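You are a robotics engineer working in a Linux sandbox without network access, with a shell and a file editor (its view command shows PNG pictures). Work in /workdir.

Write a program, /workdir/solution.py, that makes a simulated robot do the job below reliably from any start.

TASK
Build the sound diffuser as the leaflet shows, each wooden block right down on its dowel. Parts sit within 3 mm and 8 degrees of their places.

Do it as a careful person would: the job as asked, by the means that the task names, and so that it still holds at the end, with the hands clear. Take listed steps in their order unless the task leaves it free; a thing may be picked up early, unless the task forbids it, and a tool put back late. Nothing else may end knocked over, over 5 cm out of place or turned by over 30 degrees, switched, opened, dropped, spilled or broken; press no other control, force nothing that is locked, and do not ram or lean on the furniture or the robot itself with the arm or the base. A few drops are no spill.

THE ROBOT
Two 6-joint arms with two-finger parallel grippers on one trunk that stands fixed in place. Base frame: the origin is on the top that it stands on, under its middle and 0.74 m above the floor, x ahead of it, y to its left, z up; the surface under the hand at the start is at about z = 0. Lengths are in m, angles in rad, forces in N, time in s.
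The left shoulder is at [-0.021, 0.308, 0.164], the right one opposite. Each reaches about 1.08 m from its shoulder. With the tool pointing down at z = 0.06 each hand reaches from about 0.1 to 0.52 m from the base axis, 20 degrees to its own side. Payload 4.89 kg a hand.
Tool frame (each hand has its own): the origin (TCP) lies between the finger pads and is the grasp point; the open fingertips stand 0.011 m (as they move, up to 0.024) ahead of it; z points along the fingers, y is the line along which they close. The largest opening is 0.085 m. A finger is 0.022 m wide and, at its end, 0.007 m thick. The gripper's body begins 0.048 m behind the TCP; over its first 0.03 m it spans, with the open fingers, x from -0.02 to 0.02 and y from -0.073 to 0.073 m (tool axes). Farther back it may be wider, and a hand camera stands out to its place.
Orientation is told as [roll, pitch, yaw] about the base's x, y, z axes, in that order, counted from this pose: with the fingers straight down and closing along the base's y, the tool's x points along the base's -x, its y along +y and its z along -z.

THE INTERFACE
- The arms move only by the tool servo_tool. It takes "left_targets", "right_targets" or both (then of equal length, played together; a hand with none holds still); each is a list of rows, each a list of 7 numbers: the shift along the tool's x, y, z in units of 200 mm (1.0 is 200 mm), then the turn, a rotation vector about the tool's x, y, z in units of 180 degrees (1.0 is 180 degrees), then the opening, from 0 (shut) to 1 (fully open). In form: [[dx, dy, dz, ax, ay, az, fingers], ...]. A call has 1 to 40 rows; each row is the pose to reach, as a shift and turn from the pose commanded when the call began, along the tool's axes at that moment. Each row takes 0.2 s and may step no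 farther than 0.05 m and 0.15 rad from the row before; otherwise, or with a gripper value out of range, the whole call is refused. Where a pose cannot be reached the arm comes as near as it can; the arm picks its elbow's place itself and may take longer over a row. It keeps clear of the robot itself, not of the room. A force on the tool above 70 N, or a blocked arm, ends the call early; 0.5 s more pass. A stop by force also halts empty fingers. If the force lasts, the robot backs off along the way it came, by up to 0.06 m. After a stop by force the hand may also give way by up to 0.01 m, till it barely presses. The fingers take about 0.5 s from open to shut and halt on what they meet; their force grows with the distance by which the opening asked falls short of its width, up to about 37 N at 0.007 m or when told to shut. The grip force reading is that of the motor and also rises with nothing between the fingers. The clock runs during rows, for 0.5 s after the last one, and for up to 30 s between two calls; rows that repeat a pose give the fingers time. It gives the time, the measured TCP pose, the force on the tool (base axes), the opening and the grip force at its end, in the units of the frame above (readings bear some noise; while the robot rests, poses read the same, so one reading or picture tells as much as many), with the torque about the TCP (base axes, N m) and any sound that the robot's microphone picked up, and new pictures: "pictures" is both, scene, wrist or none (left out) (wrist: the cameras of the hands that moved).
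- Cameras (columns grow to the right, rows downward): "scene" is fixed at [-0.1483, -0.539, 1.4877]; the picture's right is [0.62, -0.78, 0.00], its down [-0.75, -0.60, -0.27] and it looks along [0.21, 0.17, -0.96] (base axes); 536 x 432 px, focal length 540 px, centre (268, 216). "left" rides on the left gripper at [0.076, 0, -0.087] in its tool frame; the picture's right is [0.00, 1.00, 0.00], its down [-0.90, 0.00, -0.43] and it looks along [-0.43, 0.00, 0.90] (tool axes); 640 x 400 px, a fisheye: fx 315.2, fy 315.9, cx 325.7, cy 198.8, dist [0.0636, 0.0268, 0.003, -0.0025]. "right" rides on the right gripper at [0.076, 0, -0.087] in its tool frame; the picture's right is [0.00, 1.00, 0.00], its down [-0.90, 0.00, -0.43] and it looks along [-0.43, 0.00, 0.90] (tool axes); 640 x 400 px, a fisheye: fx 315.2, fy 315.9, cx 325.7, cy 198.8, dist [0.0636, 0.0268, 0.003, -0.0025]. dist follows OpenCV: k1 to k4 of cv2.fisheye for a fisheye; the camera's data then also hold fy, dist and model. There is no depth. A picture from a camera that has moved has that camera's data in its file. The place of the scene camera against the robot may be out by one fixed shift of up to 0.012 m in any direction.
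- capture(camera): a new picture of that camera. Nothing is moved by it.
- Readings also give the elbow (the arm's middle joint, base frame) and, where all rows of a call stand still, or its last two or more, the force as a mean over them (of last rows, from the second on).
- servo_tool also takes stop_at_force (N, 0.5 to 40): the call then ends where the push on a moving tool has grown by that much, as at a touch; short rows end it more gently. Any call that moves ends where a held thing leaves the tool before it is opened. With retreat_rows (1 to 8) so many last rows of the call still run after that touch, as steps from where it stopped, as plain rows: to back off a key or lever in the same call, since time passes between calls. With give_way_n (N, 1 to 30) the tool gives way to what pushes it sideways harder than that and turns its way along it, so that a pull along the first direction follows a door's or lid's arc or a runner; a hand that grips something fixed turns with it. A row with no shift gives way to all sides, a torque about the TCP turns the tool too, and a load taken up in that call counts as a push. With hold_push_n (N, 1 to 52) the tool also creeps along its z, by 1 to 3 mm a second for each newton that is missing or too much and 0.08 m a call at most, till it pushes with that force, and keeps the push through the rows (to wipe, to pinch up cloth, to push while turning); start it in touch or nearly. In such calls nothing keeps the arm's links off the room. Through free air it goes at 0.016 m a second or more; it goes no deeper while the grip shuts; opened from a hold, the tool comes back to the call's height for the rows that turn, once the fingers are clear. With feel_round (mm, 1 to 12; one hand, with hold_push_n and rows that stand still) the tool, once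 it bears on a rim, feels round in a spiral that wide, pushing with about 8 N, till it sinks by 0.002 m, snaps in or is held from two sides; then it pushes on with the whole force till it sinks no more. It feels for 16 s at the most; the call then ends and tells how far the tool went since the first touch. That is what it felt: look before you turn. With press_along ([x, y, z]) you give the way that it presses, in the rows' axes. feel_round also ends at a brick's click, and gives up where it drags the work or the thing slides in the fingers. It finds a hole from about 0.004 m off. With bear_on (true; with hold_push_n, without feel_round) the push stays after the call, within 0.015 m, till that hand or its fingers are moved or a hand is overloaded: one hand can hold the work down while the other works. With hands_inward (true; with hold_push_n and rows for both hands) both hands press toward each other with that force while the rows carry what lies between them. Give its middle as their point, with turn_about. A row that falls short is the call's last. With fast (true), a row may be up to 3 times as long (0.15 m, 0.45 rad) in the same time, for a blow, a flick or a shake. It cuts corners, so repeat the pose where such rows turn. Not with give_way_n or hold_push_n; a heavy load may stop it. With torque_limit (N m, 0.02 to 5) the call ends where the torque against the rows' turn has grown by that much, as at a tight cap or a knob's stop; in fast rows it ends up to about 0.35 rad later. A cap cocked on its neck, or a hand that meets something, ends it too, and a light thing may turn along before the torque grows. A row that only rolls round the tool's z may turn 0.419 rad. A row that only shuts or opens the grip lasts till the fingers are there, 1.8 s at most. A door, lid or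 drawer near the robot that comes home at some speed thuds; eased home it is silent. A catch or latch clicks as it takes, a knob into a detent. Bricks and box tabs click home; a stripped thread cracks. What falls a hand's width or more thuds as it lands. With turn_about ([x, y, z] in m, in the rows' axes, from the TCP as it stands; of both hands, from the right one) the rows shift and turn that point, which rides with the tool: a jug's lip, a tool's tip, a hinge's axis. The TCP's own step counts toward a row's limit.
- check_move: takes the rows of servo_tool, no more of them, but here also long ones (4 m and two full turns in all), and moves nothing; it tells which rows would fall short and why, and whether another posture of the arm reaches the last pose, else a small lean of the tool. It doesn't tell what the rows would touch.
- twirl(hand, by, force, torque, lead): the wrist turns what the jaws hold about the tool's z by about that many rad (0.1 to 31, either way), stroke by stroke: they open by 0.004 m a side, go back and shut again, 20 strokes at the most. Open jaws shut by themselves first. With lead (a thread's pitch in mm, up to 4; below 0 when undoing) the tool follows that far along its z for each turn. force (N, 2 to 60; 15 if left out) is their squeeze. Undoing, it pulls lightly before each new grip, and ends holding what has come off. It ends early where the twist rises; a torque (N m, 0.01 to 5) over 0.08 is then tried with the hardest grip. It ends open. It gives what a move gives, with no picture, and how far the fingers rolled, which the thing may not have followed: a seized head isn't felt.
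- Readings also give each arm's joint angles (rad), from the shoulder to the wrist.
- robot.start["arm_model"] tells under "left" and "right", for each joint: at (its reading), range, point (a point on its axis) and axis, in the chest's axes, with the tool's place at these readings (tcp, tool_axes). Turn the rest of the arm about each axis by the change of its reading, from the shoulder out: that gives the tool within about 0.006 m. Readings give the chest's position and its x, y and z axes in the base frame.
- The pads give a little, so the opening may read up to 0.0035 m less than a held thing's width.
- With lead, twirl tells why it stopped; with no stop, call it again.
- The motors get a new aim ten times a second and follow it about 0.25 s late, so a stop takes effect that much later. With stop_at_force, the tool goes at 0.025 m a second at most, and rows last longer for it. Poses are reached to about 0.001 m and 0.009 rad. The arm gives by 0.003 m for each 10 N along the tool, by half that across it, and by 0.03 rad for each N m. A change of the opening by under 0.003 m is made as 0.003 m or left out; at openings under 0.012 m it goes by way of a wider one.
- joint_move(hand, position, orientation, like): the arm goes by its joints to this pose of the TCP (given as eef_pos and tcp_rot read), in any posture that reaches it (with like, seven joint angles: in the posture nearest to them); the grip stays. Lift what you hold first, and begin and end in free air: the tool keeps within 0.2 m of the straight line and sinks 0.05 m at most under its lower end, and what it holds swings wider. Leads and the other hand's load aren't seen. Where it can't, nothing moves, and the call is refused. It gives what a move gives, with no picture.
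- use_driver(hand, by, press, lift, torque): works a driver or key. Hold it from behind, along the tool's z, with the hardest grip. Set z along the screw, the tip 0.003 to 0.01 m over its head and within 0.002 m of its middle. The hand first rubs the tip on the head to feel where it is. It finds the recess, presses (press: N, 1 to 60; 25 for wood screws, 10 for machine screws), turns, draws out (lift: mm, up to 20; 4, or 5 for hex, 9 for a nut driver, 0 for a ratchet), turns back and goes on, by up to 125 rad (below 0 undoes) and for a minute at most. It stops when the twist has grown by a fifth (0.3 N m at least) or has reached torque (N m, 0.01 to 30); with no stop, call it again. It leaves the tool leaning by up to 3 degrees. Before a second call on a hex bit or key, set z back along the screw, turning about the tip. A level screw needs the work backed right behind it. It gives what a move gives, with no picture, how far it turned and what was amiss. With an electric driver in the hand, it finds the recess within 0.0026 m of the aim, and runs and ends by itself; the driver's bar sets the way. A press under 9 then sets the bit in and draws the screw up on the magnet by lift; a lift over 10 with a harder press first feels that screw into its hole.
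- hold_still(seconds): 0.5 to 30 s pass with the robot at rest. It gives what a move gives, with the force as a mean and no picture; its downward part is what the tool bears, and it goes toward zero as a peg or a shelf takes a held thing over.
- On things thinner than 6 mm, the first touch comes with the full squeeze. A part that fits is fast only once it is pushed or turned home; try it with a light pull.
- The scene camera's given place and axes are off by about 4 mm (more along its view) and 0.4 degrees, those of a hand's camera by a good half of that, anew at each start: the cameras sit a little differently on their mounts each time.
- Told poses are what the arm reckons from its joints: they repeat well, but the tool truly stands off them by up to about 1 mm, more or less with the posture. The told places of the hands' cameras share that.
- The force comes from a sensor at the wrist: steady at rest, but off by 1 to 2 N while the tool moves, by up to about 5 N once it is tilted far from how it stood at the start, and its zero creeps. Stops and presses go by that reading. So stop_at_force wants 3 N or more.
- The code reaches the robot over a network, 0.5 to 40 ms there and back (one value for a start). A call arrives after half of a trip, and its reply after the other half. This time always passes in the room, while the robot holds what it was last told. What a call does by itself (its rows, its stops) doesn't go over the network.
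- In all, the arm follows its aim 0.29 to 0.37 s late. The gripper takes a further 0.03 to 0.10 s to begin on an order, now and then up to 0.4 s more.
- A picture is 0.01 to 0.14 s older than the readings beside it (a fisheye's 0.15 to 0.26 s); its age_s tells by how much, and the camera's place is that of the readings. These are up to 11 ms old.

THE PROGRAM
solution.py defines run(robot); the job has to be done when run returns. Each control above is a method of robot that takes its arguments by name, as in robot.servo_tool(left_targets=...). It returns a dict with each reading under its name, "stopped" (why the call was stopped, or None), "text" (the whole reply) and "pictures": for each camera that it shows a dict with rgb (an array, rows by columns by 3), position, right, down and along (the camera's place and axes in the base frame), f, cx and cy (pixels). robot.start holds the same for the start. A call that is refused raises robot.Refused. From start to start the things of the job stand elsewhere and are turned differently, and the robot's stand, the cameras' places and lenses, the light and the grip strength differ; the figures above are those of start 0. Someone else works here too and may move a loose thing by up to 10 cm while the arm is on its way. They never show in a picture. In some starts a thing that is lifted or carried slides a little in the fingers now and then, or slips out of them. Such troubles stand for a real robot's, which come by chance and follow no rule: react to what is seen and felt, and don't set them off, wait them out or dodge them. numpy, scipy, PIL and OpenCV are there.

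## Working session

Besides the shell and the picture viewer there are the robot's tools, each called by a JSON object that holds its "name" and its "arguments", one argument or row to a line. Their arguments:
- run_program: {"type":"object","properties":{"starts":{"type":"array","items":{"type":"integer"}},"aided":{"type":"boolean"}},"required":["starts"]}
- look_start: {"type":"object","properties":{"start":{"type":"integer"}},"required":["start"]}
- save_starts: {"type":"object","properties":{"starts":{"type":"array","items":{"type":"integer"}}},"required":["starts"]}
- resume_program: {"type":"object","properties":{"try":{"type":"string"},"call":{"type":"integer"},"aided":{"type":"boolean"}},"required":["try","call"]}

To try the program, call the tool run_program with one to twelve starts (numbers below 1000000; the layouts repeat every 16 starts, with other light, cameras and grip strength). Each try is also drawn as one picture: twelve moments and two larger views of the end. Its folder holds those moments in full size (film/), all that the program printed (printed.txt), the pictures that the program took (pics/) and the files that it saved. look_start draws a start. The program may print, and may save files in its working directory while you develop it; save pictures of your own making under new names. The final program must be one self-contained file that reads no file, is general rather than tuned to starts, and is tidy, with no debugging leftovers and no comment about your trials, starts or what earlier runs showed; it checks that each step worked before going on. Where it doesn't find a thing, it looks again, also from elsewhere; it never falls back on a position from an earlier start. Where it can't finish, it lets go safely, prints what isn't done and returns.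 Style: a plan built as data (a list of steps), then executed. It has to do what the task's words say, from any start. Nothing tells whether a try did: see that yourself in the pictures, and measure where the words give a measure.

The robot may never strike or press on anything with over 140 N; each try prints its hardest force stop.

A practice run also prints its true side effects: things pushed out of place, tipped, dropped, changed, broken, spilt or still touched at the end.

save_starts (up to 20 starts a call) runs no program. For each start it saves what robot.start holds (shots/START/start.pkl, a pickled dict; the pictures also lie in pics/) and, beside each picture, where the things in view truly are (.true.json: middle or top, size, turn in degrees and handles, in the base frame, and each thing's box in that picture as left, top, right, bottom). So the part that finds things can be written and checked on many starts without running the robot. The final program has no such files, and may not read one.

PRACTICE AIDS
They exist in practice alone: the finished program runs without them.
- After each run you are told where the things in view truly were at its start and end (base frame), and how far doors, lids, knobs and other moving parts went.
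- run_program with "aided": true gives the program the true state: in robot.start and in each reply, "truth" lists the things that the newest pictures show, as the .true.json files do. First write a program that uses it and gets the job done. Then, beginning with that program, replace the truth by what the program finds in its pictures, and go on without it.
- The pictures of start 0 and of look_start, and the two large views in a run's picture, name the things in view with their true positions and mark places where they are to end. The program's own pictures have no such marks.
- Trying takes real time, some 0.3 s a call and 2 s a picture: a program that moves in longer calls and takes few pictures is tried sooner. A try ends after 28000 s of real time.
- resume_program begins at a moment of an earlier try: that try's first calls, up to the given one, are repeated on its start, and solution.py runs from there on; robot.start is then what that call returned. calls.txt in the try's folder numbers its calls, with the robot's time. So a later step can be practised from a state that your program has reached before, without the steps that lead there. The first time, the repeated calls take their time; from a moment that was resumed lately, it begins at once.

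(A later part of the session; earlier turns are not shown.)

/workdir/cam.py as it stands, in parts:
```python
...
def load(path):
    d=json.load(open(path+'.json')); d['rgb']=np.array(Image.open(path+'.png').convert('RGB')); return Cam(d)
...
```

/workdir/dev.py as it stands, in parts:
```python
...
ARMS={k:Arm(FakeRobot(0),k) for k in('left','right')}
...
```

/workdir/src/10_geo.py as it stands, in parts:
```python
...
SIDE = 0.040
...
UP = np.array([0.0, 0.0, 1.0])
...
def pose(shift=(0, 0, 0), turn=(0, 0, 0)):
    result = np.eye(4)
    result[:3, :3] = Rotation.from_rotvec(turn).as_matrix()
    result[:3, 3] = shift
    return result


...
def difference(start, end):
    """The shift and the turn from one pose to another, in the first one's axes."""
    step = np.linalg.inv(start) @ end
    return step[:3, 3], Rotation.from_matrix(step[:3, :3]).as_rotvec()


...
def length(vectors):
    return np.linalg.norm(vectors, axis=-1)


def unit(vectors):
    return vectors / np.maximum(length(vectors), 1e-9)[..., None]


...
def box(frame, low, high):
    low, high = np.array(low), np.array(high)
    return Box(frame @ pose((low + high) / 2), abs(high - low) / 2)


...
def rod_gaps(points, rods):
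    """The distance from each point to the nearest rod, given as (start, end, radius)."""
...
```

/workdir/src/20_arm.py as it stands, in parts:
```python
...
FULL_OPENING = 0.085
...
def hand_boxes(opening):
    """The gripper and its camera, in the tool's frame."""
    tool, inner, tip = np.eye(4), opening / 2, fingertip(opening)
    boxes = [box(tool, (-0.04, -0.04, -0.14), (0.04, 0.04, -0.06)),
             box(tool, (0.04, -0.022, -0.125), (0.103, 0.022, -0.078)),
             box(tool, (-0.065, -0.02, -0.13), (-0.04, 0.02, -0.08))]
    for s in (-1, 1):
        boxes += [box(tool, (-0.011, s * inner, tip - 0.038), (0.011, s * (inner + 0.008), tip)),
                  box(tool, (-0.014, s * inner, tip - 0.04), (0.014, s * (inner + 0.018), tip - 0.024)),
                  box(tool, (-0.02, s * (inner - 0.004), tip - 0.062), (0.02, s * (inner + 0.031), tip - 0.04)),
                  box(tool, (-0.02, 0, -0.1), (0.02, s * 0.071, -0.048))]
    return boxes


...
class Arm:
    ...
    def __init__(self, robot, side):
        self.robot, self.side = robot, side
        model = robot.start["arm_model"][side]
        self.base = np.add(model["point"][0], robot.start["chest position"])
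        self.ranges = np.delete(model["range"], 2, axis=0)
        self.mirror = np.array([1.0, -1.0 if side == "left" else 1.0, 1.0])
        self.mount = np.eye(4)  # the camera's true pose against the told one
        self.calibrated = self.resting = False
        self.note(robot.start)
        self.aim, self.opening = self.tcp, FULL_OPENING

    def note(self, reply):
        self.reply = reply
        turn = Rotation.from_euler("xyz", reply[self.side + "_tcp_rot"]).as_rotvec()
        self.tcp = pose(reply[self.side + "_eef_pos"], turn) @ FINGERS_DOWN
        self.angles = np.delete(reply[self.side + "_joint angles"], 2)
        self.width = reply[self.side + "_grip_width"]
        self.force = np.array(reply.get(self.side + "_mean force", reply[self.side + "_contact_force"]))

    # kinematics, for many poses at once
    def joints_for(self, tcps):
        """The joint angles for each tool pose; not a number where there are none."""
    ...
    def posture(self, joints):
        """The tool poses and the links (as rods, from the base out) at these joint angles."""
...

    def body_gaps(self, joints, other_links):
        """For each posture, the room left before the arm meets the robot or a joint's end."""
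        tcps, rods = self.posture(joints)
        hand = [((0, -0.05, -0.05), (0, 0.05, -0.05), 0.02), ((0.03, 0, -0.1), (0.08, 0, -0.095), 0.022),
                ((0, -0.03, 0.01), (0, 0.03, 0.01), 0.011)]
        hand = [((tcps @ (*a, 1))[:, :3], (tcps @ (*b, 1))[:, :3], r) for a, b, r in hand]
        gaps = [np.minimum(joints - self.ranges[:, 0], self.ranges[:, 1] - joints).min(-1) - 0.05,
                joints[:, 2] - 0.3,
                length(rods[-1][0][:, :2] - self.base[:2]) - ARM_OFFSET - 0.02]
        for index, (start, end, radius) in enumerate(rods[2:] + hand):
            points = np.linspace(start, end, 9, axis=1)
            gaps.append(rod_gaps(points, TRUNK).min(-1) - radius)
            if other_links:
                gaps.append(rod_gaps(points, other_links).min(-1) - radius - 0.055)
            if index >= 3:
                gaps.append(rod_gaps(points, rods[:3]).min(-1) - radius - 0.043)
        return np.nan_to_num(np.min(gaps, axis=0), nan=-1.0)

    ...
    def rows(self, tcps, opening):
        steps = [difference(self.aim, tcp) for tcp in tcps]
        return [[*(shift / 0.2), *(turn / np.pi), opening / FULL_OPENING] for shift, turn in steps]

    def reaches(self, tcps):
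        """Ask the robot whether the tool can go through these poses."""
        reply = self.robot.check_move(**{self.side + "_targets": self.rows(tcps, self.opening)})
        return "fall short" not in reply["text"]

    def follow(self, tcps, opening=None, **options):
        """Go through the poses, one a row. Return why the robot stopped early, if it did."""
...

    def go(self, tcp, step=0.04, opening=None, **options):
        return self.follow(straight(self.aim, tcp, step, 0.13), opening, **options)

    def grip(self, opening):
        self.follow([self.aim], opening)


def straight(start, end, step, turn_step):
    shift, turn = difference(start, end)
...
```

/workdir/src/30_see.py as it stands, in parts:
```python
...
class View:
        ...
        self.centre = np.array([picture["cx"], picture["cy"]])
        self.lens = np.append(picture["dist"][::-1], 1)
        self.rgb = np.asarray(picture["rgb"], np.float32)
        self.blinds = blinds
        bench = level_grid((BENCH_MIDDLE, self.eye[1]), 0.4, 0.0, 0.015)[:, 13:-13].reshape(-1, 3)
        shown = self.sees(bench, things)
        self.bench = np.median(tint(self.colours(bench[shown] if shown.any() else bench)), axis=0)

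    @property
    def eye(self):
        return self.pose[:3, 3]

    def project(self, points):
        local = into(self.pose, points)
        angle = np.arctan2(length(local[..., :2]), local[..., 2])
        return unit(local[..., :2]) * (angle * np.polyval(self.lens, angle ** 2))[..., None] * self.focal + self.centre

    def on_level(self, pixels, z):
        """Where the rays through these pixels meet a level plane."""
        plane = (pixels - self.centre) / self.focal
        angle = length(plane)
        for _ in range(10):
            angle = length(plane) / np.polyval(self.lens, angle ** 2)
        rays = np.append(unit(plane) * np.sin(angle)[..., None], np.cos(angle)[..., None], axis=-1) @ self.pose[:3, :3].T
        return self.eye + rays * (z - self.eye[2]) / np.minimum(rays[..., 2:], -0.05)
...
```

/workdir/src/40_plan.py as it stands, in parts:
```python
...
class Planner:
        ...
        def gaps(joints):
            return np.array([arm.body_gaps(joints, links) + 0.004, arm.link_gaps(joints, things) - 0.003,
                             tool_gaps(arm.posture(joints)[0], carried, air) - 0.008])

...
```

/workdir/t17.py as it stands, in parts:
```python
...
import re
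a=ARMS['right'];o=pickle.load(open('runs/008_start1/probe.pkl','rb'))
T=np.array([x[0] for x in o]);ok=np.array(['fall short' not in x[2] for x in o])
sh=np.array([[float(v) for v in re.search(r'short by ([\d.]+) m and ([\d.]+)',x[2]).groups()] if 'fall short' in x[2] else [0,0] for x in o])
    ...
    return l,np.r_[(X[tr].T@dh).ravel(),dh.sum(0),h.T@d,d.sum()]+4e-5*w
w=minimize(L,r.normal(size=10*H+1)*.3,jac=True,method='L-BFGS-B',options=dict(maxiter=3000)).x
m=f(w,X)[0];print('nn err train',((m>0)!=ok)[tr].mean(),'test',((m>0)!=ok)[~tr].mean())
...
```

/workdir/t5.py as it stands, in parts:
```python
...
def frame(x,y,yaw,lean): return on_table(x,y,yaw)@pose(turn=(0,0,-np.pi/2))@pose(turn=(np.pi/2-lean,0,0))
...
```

```bash
cd /workdir && cat > t16.py <<'EOF'
exec(open('dev.py').read())
from scipy.optimize import minimize
a=ARMS['right'];o=pickle.load(open('runs/008_start1/probe.pkl','rb'))
T=np.array([x[0] for x in o]);ok=np.array(['fall short' not in x[2] for x in o])
tcps,rods=a.posture(a.joints_for(T))
aside=unit(rods[1][1]-rods[1][0]);B=a.base;up=unit(rods[2][1]-rods[2][0]);fw=np.cross(aside,up)
def seg(p0,p1,q0,q1):
    d1,d2,r=p1-p0,q1-q0,p0-q0;A=(d1*d1).sum(-1)+1e-12;E=(d2*d2).sum(-1)+1e-12;F=(d2*r).sum(-1);C=(d1*r).sum(-1);Bb=(d1*d2).sum(-1)
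    s=np.clip((Bb*F-C*E)/(A*E-Bb*Bb+1e-15),0,1);t=np.clip((Bb*s+F)/E,0,1);s=np.clip((Bb*t-C)/A,0,1)
    return length(p0+s[:,None]*d1-q0-t[:,None]*d2)
def tp(v): return (tcps@np.array([*v,1.]))[:,:3]
names='z1 z0 tb zb0 zb1 | tu u0 u1 h0 | ts s0 s1 | tw | cx cz cr | yy yz yr | fy fz fr | hx'.replace('|','').split()
def model(x):
    z1,z0,tb,zb0,zb1,tu,u0,u1,h0,ts,s0,s1,tw,cx,cz,cr,yy,yz,yr,fy,fz,fr,hx=x
    obs=[(B+0*aside+zb0*UP,B+0*aside+zb1*UP,tb),(B+u0*aside+h0*up,B+u1*aside+.425*up,tu),(B+s0*aside,B+s1*aside,ts)]
    parts=[(tp((hx,0,z0)),tp((hx,0,z1)),0),(tp((0.0,0,cz)),tp((cx,0,cz)),cr),(tp((0,-yy,yz)),tp((0,yy,yz)),yr),(tp((0,-fy,fz)),tp((0,fy,fz)),fr)]
    return np.array([seg(p0,p1,q0,q1)-r-t for p0,p1,r in parts for q0,q1,t in obs]+[seg(*rods[5][:2],*obs[0][:2])-tw])
def loss(x,w):
    g=model(x);m=-np.log(np.exp(-g/w).sum(0))
    return np.logaddexp(0,-np.where(ok,1,-1)*m).mean()
x0=np.array([-.01,-.26,.125,-.12,.02, .12,.138,.1,0, .11,.04,.15, .14, .07,-.095,-.03, .04,-.05,-.02, .03,0.01,-.03, 0])
r=np.random.default_rng(int(sys.argv[1]));best=None
for k in range(8):
    x=x0+r.normal(size=len(x0))*.012
    for w in(.004,.002,.001):
        x=minimize(lambda v:loss(v/100,w),x*100,method='L-BFGS-B',options=dict(maxiter=80)).x/100
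    g=model(x);m=g.min(0)
    print('loss %.3f'%loss(x,.001),'badacc',((m>0)&~ok).sum(),'goodrej',((m<=0)&ok).sum(),np.bincount(g.argmin(0)[m<0],minlength=13),' '.join('%s=%.3f'%p for p in zip(names,x)),flush=True)
EOF
OMP_NUM_THREADS=1 timeout 560 python3 t16.py 0 > o0 & OMP_NUM_THREADS=1 timeout 560 python3 t16.py 1 > o1; wait; cat o0 o1 | sort | head -5
```

```text
loss 0.437 badacc 44 goodrej 48 [ 14  10   4   0  16   0   0  70   0 162 110  17   1] z1=-0.080 z0=-0.245 tb=0.114 zb0=-0.169 zb1=-0.011 tu=0.101 u0=0.140 u1=0.195 h0=-0.021 ts=0.091 s0=0.036 s1=0.159 tw=0.158 cx=0.000 cz=-0.138 cr=0.051 yy=0.045 yz=-0.039 yr=-0.007 fy=0.027 fz=0.018 fr=-0.014 hx=0.067
loss 0.439 badacc 47 goodrej 44 [  0   8   1  16  12   3   0  71   0 156 111  17   2] z1=-0.102 z0=-0.268 tb=0.113 zb0=-0.165 zb1=-0.012 tu=0.101 u0=0.141 u1=0.219 h0=-0.019 ts=0.090 s0=0.038 s1=0.150 tw=0.161 cx=0.063 cz=-0.070 cr=-0.002 yy=0.046 yz=-0.047 yr=-0.004 fy=0.027 fz=0.017 fr=-0.013 hx=-0.044
loss 0.439 badacc 48 goodrej 45 [  0  10   0  15  12   3   0  72   0 156 110  17   2] z1=-0.116 z0=-0.259 tb=0.134 zb0=-0.159 zb1=-0.013 tu=0.122 u0=0.141 u1=0.220 h0=-0.019 ts=0.111 s0=0.043 s1=0.152 tw=0.160 cx=0.062 cz=-0.070 cr=-0.021 yy=0.046 yz=-0.047 yr=-0.024 fy=0.027 fz=0.017 fr=-0.034 hx=-0.023
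loss 0.446 badacc 50 goodrej 46 [  0   9   0  12   5   1   0  78   0 153 120  17   1] z1=-0.057 z0=-0.266 tb=0.114 zb0=-0.154 zb1=-0.009 tu=0.103 u0=0.136 u1=0.245 h0=-0.017 ts=0.093 s0=0.046 s1=0.150 tw=0.157 cx=0.073 cz=-0.087 cr=-0.004 yy=0.040 yz=-0.052 yr=-0.000 fy=0.024 fz=0.014 fr=-0.012 hx=0.035
loss 0.446 badacc 50 goodrej 47 [  0   9   0  12   5   1   0  78   0 152 120  18   2] z1=-0.059 z0=-0.236 tb=0.120 zb0=-0.147 zb1=-0.009 tu=0.108 u0=0.137 u1=0.224 h0=-0.018 ts=0.098 s0=0.043 s1=0.158 tw=0.159 cx=0.072 cz=-0.087 cr=-0.008 yy=0.041 yz=-0.052 yr=-0.006 fy=0.024 fz=0.014 fr=-0.017 hx=0.028
```

```bash
cd /workdir
python3 - <<'EOF'
import re
p='src/20_arm.py';s=open(p).read()
s=s.replace("""        boxes += [box(tool, (-0.011, s * inner, tip - 0.038), (0.011, s * (inner + 0.008), tip)),""",
"""        boxes += [box(tool, (-0.011, s * inner, tip - 0.038), (0.011, s * (inner + 0.01), tip)),""")
s=s.replace("""        self.calibrated = self.resting = False
        self.note(robot.start)
        self.aim, self.opening = self.tcp, FULL_OPENING
""","""        self.calibrated = self.resting = False
        self.load = None  # the block in the fingers, posed in the tool's frame
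        self.perch = None  # while the hand is down among the kit: the pose above to go back to
        self.note(robot.start)
        self.aim, self.opening = self.tcp, FULL_OPENING
""")
s=s.replace("""        self.force = np.array(reply.get(self.side + "_mean force", reply[self.side + "_contact_force"]))
""","""
    @property
    def holding(self):
        return abs(self.width - SIDE) < 0.004

    def boxes(self):
        \"\"\"All that rides on the tool, in its frame.\"\"\"
        return hand_boxes(SIDE) + [self.load.solid] if self.load else hand_boxes(self.opening)
""")
s=s.replace('''    def body_gaps(self, joints, other_links):
        """For each posture, the room left before the arm meets the robot or a joint's end."""''','''    def body_gaps(self, joints, other_links, margin=0.04):
        """For each posture, the room left before the arm meets the robot or a joint's end.

        The margin is that which the hand keeps from its own arm.
        """''')
s=s.replace("""            if other_links:
                gaps.append(rod_gaps(points, other_links).min(-1) - radius - 0.055)
            if index >= 3:
                gaps.append(rod_gaps(points, rods[:3]).min(-1) - radius - 0.043)""","""            gaps.append(rod_gaps(points, other_links).min(-1) - radius - 0.055)
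            if index >= 3:
                gaps.append(rod_gaps(points, rods[:3]).min(-1) - radius - (0.04 if index < 6 else margin))""")
s=s.replace('''        reply = self.robot.check_move(**{self.side + "_targets": self.rows(tcps, self.opening)})
        return "fall short" not in reply["text"]''','''        rows = self.rows(tcps[::-(len(tcps) // 40 + 1)][::-1], self.opening)
        return "fall short" not in self.robot.check_move(**{self.side + "_targets": rows})["text"]''')
s=s.replace('''    def go(self, tcp, step=0.04, opening=None, **options):
        return self.follow(straight(self.aim, tcp, step, 0.13), opening, **options)

    def grip(self, opening):
        self.follow([self.aim], opening)


def straight(start, end, step, turn_step):''','''    def go(self, tcp):
        return self.follow(straight(self.aim, tcp))

    def grip(self, opening):
        self.follow([self.aim], opening)

    def picture(self):
        """Let the arm come to rest, take a picture, and learn from the readings where the tool really is."""
        self.follow([self.aim] * 2, pictures="wrist")
        shift, turn = difference(self.aim, self.tcp)
        self.aim = self.aim @ pose(shift, turn if length(turn) > 0.02 else turn / 4)
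        return self.reply["pictures"][self.side]


def straight(start, end, step=0.04, turn_step=0.13):''')
open(p,'w').write(s)
EOF
cat src/e3.py | head -30; cat build.sh; cat runs/005_start0/printed.txt | head -60 | cut -c1-400
```

```text
import pickle
def run(robot):
    arms={s:Arm(robot,s) for s in('left','right')}
    other=lambda a:arms['left' if a.side=='right' else 'right']
    b=[t for t in robot.start['truth'] if t['name']=='dowel board'][0]
    bx,by=b['centre'][:2]
    log=[]
    def travel(a,T):
        q0,q1=a.joints_for(a.aim),a.joints_for(T)
        for via in [None,1]:
            if via: 
                m=(q0+q1)/2;m[1:5]=[0,1.5,1.5,1.57];Q=np.concatenate([swing(a,q0,m),swing(a,m,q1)])
            else: Q=swing(a,q0,q1)
            if a.body_gaps(Q,other(a).links()).min()>0: break
        else: print('no path');return False
        st=a.follow(list(a.posture(Q)[0]))
        if st or length(a.tcp[:3,3]-T[:3,3])>0.003: print('BAD',st,a.tcp[:3,3],T[:3,3])
        return True
    def park(a):
        travel(a,a.posture(np.array([-2.2,0,1.4,1.4,np.pi/2,-1.0]))[0])
    def look(a,tag,pt,z,yaws,tilt=0):
        for yaw in yaws:
            T=tool_pose((pt[0],pt[1],z),yaw,tilt)
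            cam=out_of(T,np.array([0.076,0,-0.087]));d=T[:3,:3]@np.array([-0.21,0,0.98]);hit=cam-d*cam[2]/d[2]
            T[:2,3]+=np.array(pt)-hit[:2]
            q=a.joints_for(T)
            if T[0,3]>0.42 and z<0.3: continue
            if np.isfinite(q).all() and a.body_gaps(q[None],other(a).links())[0]>0 and travel(a,T):
                a.follow([a.aim]*2,pictures='wrist');r=a.reply;log.append(dict(tag=tag,side=a.side,tcp=a.tcp,width=a.width,pic=r['pictures'][a.side],truth=r['truth']));return True
        print('cannot look',tag,pt);return False
#!/bin/bash
cd /workdir; cat src/[0-9]*.py "$@" > solution.py; python3 -c "compile(open('solution.py').read(),'s','exec')"
time 40.36769127845764
above t 18.6 p [0.2748, -0.6968, 0.2499] err [-0.2  0.2 -0.1] [ 2.  1. -2.] F [0.2, -0.4, -0.3] None M [0.04, 0.04, 0.0] w 0.0561 0.0 None []
hover t 20.5 p [0.2747, -0.6968, 0.0798] err [-0.3  0.2 -0.2] [ 0.  0. -2.] F [0.2, -0.4, 0.4] None M [0.01, 0.02, 0.02] w 0.0561 0.1 None []
down t 23.3 p [0.2751, -0.6974, 0.0333] err [ 0.1 -0.4  0.3] [ 0.  0. -2.] F [0.4, -0.5, -0.2] None M [0.07, 0.03, 0.0] w 0.0561 0.1 None []
grip t 25.0 p [0.2751, -0.6975, 0.0334] err [ 0.1 -0.5  0.4] [ 0.  0. -2.] F [0.3, -0.5, -0.3] [0.32, -0.59, -0.14] M [0.06, 0.03, -0.02] w 0.0399 36.0 None []
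up t 27.1 p [0.2751, -0.6968, 0.25] err [0.1 0.2 0. ] [ 0.  0. -2.] F [-0.4, -0.7, -0.6] None M [0.08, -0.08, -0.03] w 0.0399 37.6 None []
over t 29.6 p [0.3262, -0.4041, 0.2493] err [ 0.2 -0.1 -0.7] [-0.  0.  0.] F [0.2, -0.9, -0.3] None M [0.1, 0.03, -0.01] w 0.0399 36.9 None []
hover t 31.1 p [0.3266, -0.4037, 0.13] err [0.6 0.3 0. ] [ 0. -2. -0.] F [-0.1, -0.7, -0.4] None M [0.09, 0.0, 0.0] w 0.0399 36.8 None []
hover2 t 33.0 p [0.3265, -0.4036, 0.11] err [0.5 0.4 0. ] [0. 0. 0.] F [-0.2, -1.0, -0.4] None M [0.12, -0.03, 0.0] w 0.0399 36.9 None []
hover2 t 34.9 p [0.3265, -0.4036, 0.0904] err [0.5 0.4 0.4] [0. 0. 0.] F [0.1, -0.3, 0.1] None M [0.01, 0.01, -0.02] w 0.0399 36.7 None []
hover2 t 36.6 p [0.3264, -0.4036, 0.0702] err [0.4 0.4 0.2] [0. 0. 0.] F [0.3, -0.5, -0.5] None M [0.04, 0.03, 0.0] w 0.0399 37.2 None []
push t 38.6 p [0.3263, -0.4041, 0.0513] err [0. 0. 0.] [0. 0. 0.] F [0.6, -0.2, 0.9] None M [0.01, 0.04, 0.0] w 0.0399 36.7 stopped in row 7 (right hand): the force on the tool changed by as much as was asked; the commanded pose now lies on the row's line, as far along as the tool got []
still t 39.9 p [0.3263, -0.4041, 0.0513] err [0. 0. 0.] [0. 0. 0.] F [0.5, -0.3, 0.6] [0.58, -0.14, 0.7] M [0.02, 0.08, 0.02] w 0.0399 36.8 None []
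open t 41.0 p [0.3263, -0.4041, 0.0512] err [ 0.   0.  -0.1] [0. 0. 0.] F [0.4, -0.2, 0.6] [0.37, -0.11, 0.45] M [0.0, 0.06, 0.01] w 0.0519 0.0 None []
up t 42.7 p [0.3257, -0.4037, 0.2003] err [-0.3  0.3  0.3] [0. 0. 0.] F [0.3, -0.3, -0.5] None M [0.03, 0.06, -0.01] w 0.0519 0.2 None []
above t 45.8 p [0.1875, -0.7397, 0.2501] err [-0.5  0.3  0.1] [3. 2. 2.] F [0.2, -0.8, -0.6] None M [0.09, 0.02, -0.02] w 0.0561 0.2 None []
hover t 47.5 p [0.1881, -0.7395, 0.1046] err [ 0.1  0.5 -0.4] [3. 2. 3.] F [-0.1, -0.8, -0.1] None M [0.07, 0.02, 0.0] w 0.0561 0.0 None []
down t 50.2 p [0.1879, -0.7396, 0.058] err [-0.1  0.4  0. ] [2. 2. 3.] F [0.1, -0.3, -0.4] None M [0.04, -0.01, -0.01] w 0.0561 0.1 None []
grip t 52.0 p [0.188, -0.7397, 0.058] err [0.  0.3 0. ] [2. 2. 3.] F [-0.1, -0.8, -0.9] [0.08, -0.71, -0.71] M [0.09, -0.05, -0.01] w 0.0399 36.5 None []
up t 53.9 p [0.1879, -0.7401, 0.2498] err [-0.1 -0.1 -0.2] [3. 2. 3.] F [-0.3, -0.9, -1.4] None M [0.08, -0.07, -0.01] w 0.0399 36.4 None []
over t 57.2 p [0.3271, -0.3199, 0.25] err [-0.4  0.1 -0. ] [-0.  0.  2.] F [0.2, -1.0, -1.0] None M [0.13, 0.04, 0.0] w 0.0399 37.0 None []
hover t 58.6 p [0.3277, -0.32, 0.1551] err [0.2 0.  0.1] [-2. -0.  2.] F [0.0, 0.1, -0.9] None M [-0.04, 0.0, -0.01] w 0.0399 37.1 None []
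hover2 t 60.4 p [0.328, -0.3202, 0.1348] err [ 0.5 -0.2 -0.2] [-2. -0.  2.] F [0.8, -0.6, -0.3] None M [0.07, 0.08, -0.01] w 0.0399 36.6 None []
hover2 t 62.2 p [0.328, -0.3202, 0.1153] err [ 0.5 -0.2  0.3] [-2. -0.  2.] F [-0.3, -0.6, -0.6] None M [0.06, -0.06, 0.02] w 0.0399 36.9 None []
hover2 t 64.1 p [0.3276, -0.3203, 0.0947] err [ 0.1 -0.3 -0.3] [-2. -0.  2.] F [-0.2, -1.0, -1.1] None M [0.11, -0.03, -0.01] w 0.0399 36.4 None []
push t 65.5 p [0.3271, -0.3202, 0.0879] err [0. 0. 0.] [0. 0. 0.] F [-0.3, -0.8, -1.2] None M [0.06, -0.04, -0.01] w 0.0399 36.9 stopped in row 4 (right hand): the force on the tool changed by as much as was asked; the commanded pose now lies on the row's line, as far along as the tool got []
still t 66.8 p [0.3271, -0.3202, 0.0881] err [0.  0.  0.2] [0. 0. 0.] F [-0.3, -0.8, -1.2] [-0.21, -0.73, -1.23] M [0.07, -0.06, -0.01] w 0.0399 36.5 None []
open t 67.9 p [0.3279, -0.3196, 0.0881] err [0.8 0.6 0.2] [0. 0. 0.] F [0.1, -0.6, -0.5] [0.0, -0.7, -0.74] M [0.06, 0.0, -0.01] w 0.0519 0.1 None []
up t 69.4 p [0.3276, -0.3199, 0.2003] err [0.1 0.1 0.3] [-2. -0.  2.] F [-0.3, -0.6, -1.0] None M [0.07, -0.05, -0.03] w 0.0519 0.1 None []
jm t 70.3 p [0.3277, -0.3199, 0.2003] err [0.2 0.1 0.3] [-2. -0.  2.] F [-0.3, -0.5, -0.9] None M [0.05, -0.06, -0.04] w 0.0519 0.0 None []
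above t 73.6 p [0.3644, -0.7502, 0.25] err [-0.6 -0.2  0. ] [-2. -4.  0.] F [0.3, 0.2, -0.3] None M [-0.08, 0.04, -0.01] w 0.0561 0.0 None []
hover t 75.0 p [0.3652, -0.7496, 0.1297] err [ 0.2  0.4 -0.3] [-3. -3.  0.] F [-0.3, -0.4, -0.3] None M [0.03, -0.05, -0.01] w 0.0561 0.1 None []
down t 77.8 p [0.3648, -0.7499, 0.0829] err [-0.2  0.1 -0.1] [-3. -3.  0.] F [0.1, 0.0, 0.0] None M [-0.02, 0.0, 0.0] w 0.0561 0.1 None []
grip t 79.6 p [0.3648, -0.7498, 0.0832] err [-0.2  0.2  0.2] [-2. -4.  0.] F [0.0, 0.4, 0.0] [-0.07, 0.33, 0.24] M [-0.08, 0.01, 0.0] w 0.0399 37.5 None []
up t 81.5 p [0.3647, -0.7494, 0.2498] err [-0.3  0.6 -0.2] [-2. -4.  0.] F [0.8, -0.3, -1.3] None M [0.02, 0.11, -0.03] w 0.0399 36.9 None []
over t 84.5 p [0.3257, -0.3621, 0.2499] err [-0.3 -0.1 -0.1] [ 0. -4.  3.] F [0.5, -0.8, -1.3] None M [0.1, 0.05, 0.01] w 0.0399 36.6 None []
hover t 85.8 p [0.326, -0.3617, 0.1801] err [0.  0.3 0.1] [ 0. -4.  3.] F [0.1, -1.2, -1.4] None M [0.14, 0.03, 0.0] w 0.0399 36.9 None []
hover2 t 87.5 p [0.3258, -0.3616, 0.1601] err [-0.2  0.4  0.1] [ 0. -4.  3.] F [-0.2, -0.7, -1.0] None M [0.06, -0.04, 0.01] w 0.0399 36.6 None []
hover2 t 89.2 p [0.326, -0.3618, 0.1401] err [0.  0.2 0.1] [ 0. -4.  3.] F [0.1, -0.2, -0.9] None M [0.0, -0.01, -0.02] w 0.0399 37.2 None []
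hover2 t 91.1 p [0.326, -0.3617, 0.12] err [0.  0.3 0. ] [ 0. -4.  3.] F [0.0, -0.6, -0.7] None M [0.05, -0.01, 0.01] w 0.0399 36.6 None []
push t 93.2 p [0.3261, -0.3621, 0.101] err [0. 0. 0.] [0. 0. 0.] F [-0.2, -1.0, 1.1] None M [0.08, 0.07, -0.01] w 0.0399 36.4 stopped in row 8 (right hand): the force on the tool changed by as much as was asked; the commanded pose now lies on the row's line, as far along as the tool got []
still t 94.5 p [0.3261, -0.3621, 0.101] err [0. 0. 0.] [0. 0. 0.] F [0.1, -0.9, -0.1] [-0.13, -0.95, 0.07] M [0.07, 0.02, -0.01] w 0.0399 37.2 None []
open t 95.6 p [0.3261, -0.3621, 0.101] err [0. 0. 0.] [0. 0. 0.] F [-0.2, -1.0, -0.3] [-0.06, -0.98, -0.21] M [0.11, -0.03, 0.0] w 0.0519 0.1 None []
up t 97.1 p [0.3263, -0.3618, 0.2005] err [0.3 0.2 0.5] [-2.  2.  4.] F [-0.2, 0.2, -1.1] None M [-0.05, -0.03, -0.02] w 0.0519 0.1 None []
jm t 98.0 p [0.3263, -0.3618, 0.2004] err [0.3 0.2 0.4] [-2.  2.  4.] F [-0.2, 0.1, -1.1] None M [-0.05, -0.03, -0.01] w 0.0519 0.1 None []
above t 100.7 p [0.4189, -0.6782, 0.2503] err [-0.1 -0.2  0.3] [-3.  1.  4.] F [-0.1, -0.4, -0.4] None M [0.02, -0.03, 0.01] w 0.0561 0.1 None []
hover t 102.2 p [0.419, -0.678, 0.155] err [0. 0. 0.] [-2.  1.  4.] F [0.1, -0.4, -0.4] None M [0.01, -0.01, 0.0] w 0.0561 0.1 None []
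down t 104.9 p [0.419, -0.6781, 0.1081] err [ 0.  -0.1  0.1] [-2.  1.  4.] F [-0.1, -1.2, -0.1] None M [0.14, -0.01, -0.01] w 0.0561 0.0 None []
grip t 106.7 p [0.419, -0.6781, 0.1083] err [ 0.  -0.1  0.3] [-2.  1.  4.] F [-0.1, -0.5, -0.3] [-0.37, -0.73, -0.15] M [0.07, -0.07, -0.02] w 0.0399 37.1 None []
up t 108.4 p [0.4186, -0.6779, 0.2505] err [-0.4  0.1  0.5] [-2.  1.  4.] F [-0.4, -0.4, -2.1] None M [0.04, -0.06, 0.0] w 0.0399 36.6 None []
over t 111.5 p [0.3294, -0.2779, 0.2499] err [ 0.4  0.1 -0.1] [-4.  4. -2.] F [0.8, -1.4, -1.1] None M [0.15, 0.09, 0.0] w 0.0399 36.8 None []
hover t 112.8 p [0.3293, -0.2778, 0.2048] err [ 0.3  0.2 -0.2] [-4.  2. -2.] F [0.3, -1.0, -1.1] None M [0.12, 0.04, 0.0] w 0.0399 36.7 None []
hover2 t 114.7 p [0.3291, -0.2779, 0.1845] err [ 0.1  0.1 -0.5] [-4.  2. -2.] F [0.1, -0.7, -0.9] None M [0.06, 0.03, 0.01] w 0.0399 37.3 None []
hover2 t 116.4 p [0.3294, -0.2779, 0.1646] err [ 0.4  0.1 -0.4] [-4.  2. -2.] F [0.2, -0.7, -0.8] None M [0.07, 0.03, -0.03] w 0.0399 36.3 None []
hover2 t 118.2 p [0.3293, -0.2778, 0.1443] err [ 0.3  0.2 -0.7] [-4.  2. -2.] F [0.1, -0.6, -0.6] None M [0.05, -0.03, -0.01] w 0.0399 36.8 None []
push t 120.2 p [0.3286, -0.278, 0.1264] err [0. 0. 0.] [0. 0. 0.] F [-1.0, -0.6, 1.4] None M [0.06, 0.01, -0.02] w 0.0399 37.4 stopped in row 8 (right hand): the force on the tool changed by as much as was asked; the commanded pose now lies on the row's line, as far along as the tool got []
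still t 121.5 p [0.3285, -0.278, 0.1264] err [-0.1  0.   0. ] [-2.  0.  0.] F [-0.7, -0.6, 0.3] [-0.76, -0.64, 0.51] M [0.06, -0.03, 0.0] w 0.0399 36.9 None []
open t 122.6 p [0.3285, -0.278, 0.1263] err [-0.1  0.  -0.1] [-2.  0.  0.] F [0.0, -0.7, -0.1] [-0.21, -0.62, 0.19] M [0.07, -0.04, -0.01] w 0.0519 0.1 None []
up t 123.9 p [0.3287, -0.2779, 0.1998] err [-0.3  0.1 -0.2] [-4.  4. -2.] F [-0.1, -1.2, -0.8] None M [0.13, 0.0, -0.01] w 0.0519 0.1 None []
jm t 124.8 p [0.3288, -0.2779, 0.1997] err [-0.2  0.1 -0.3] [-4.  4. -2.] F [0.1, -1.2, -0.7] None M [0.16, 0.02, 0.0] w 0.0519 0.0 None []
```

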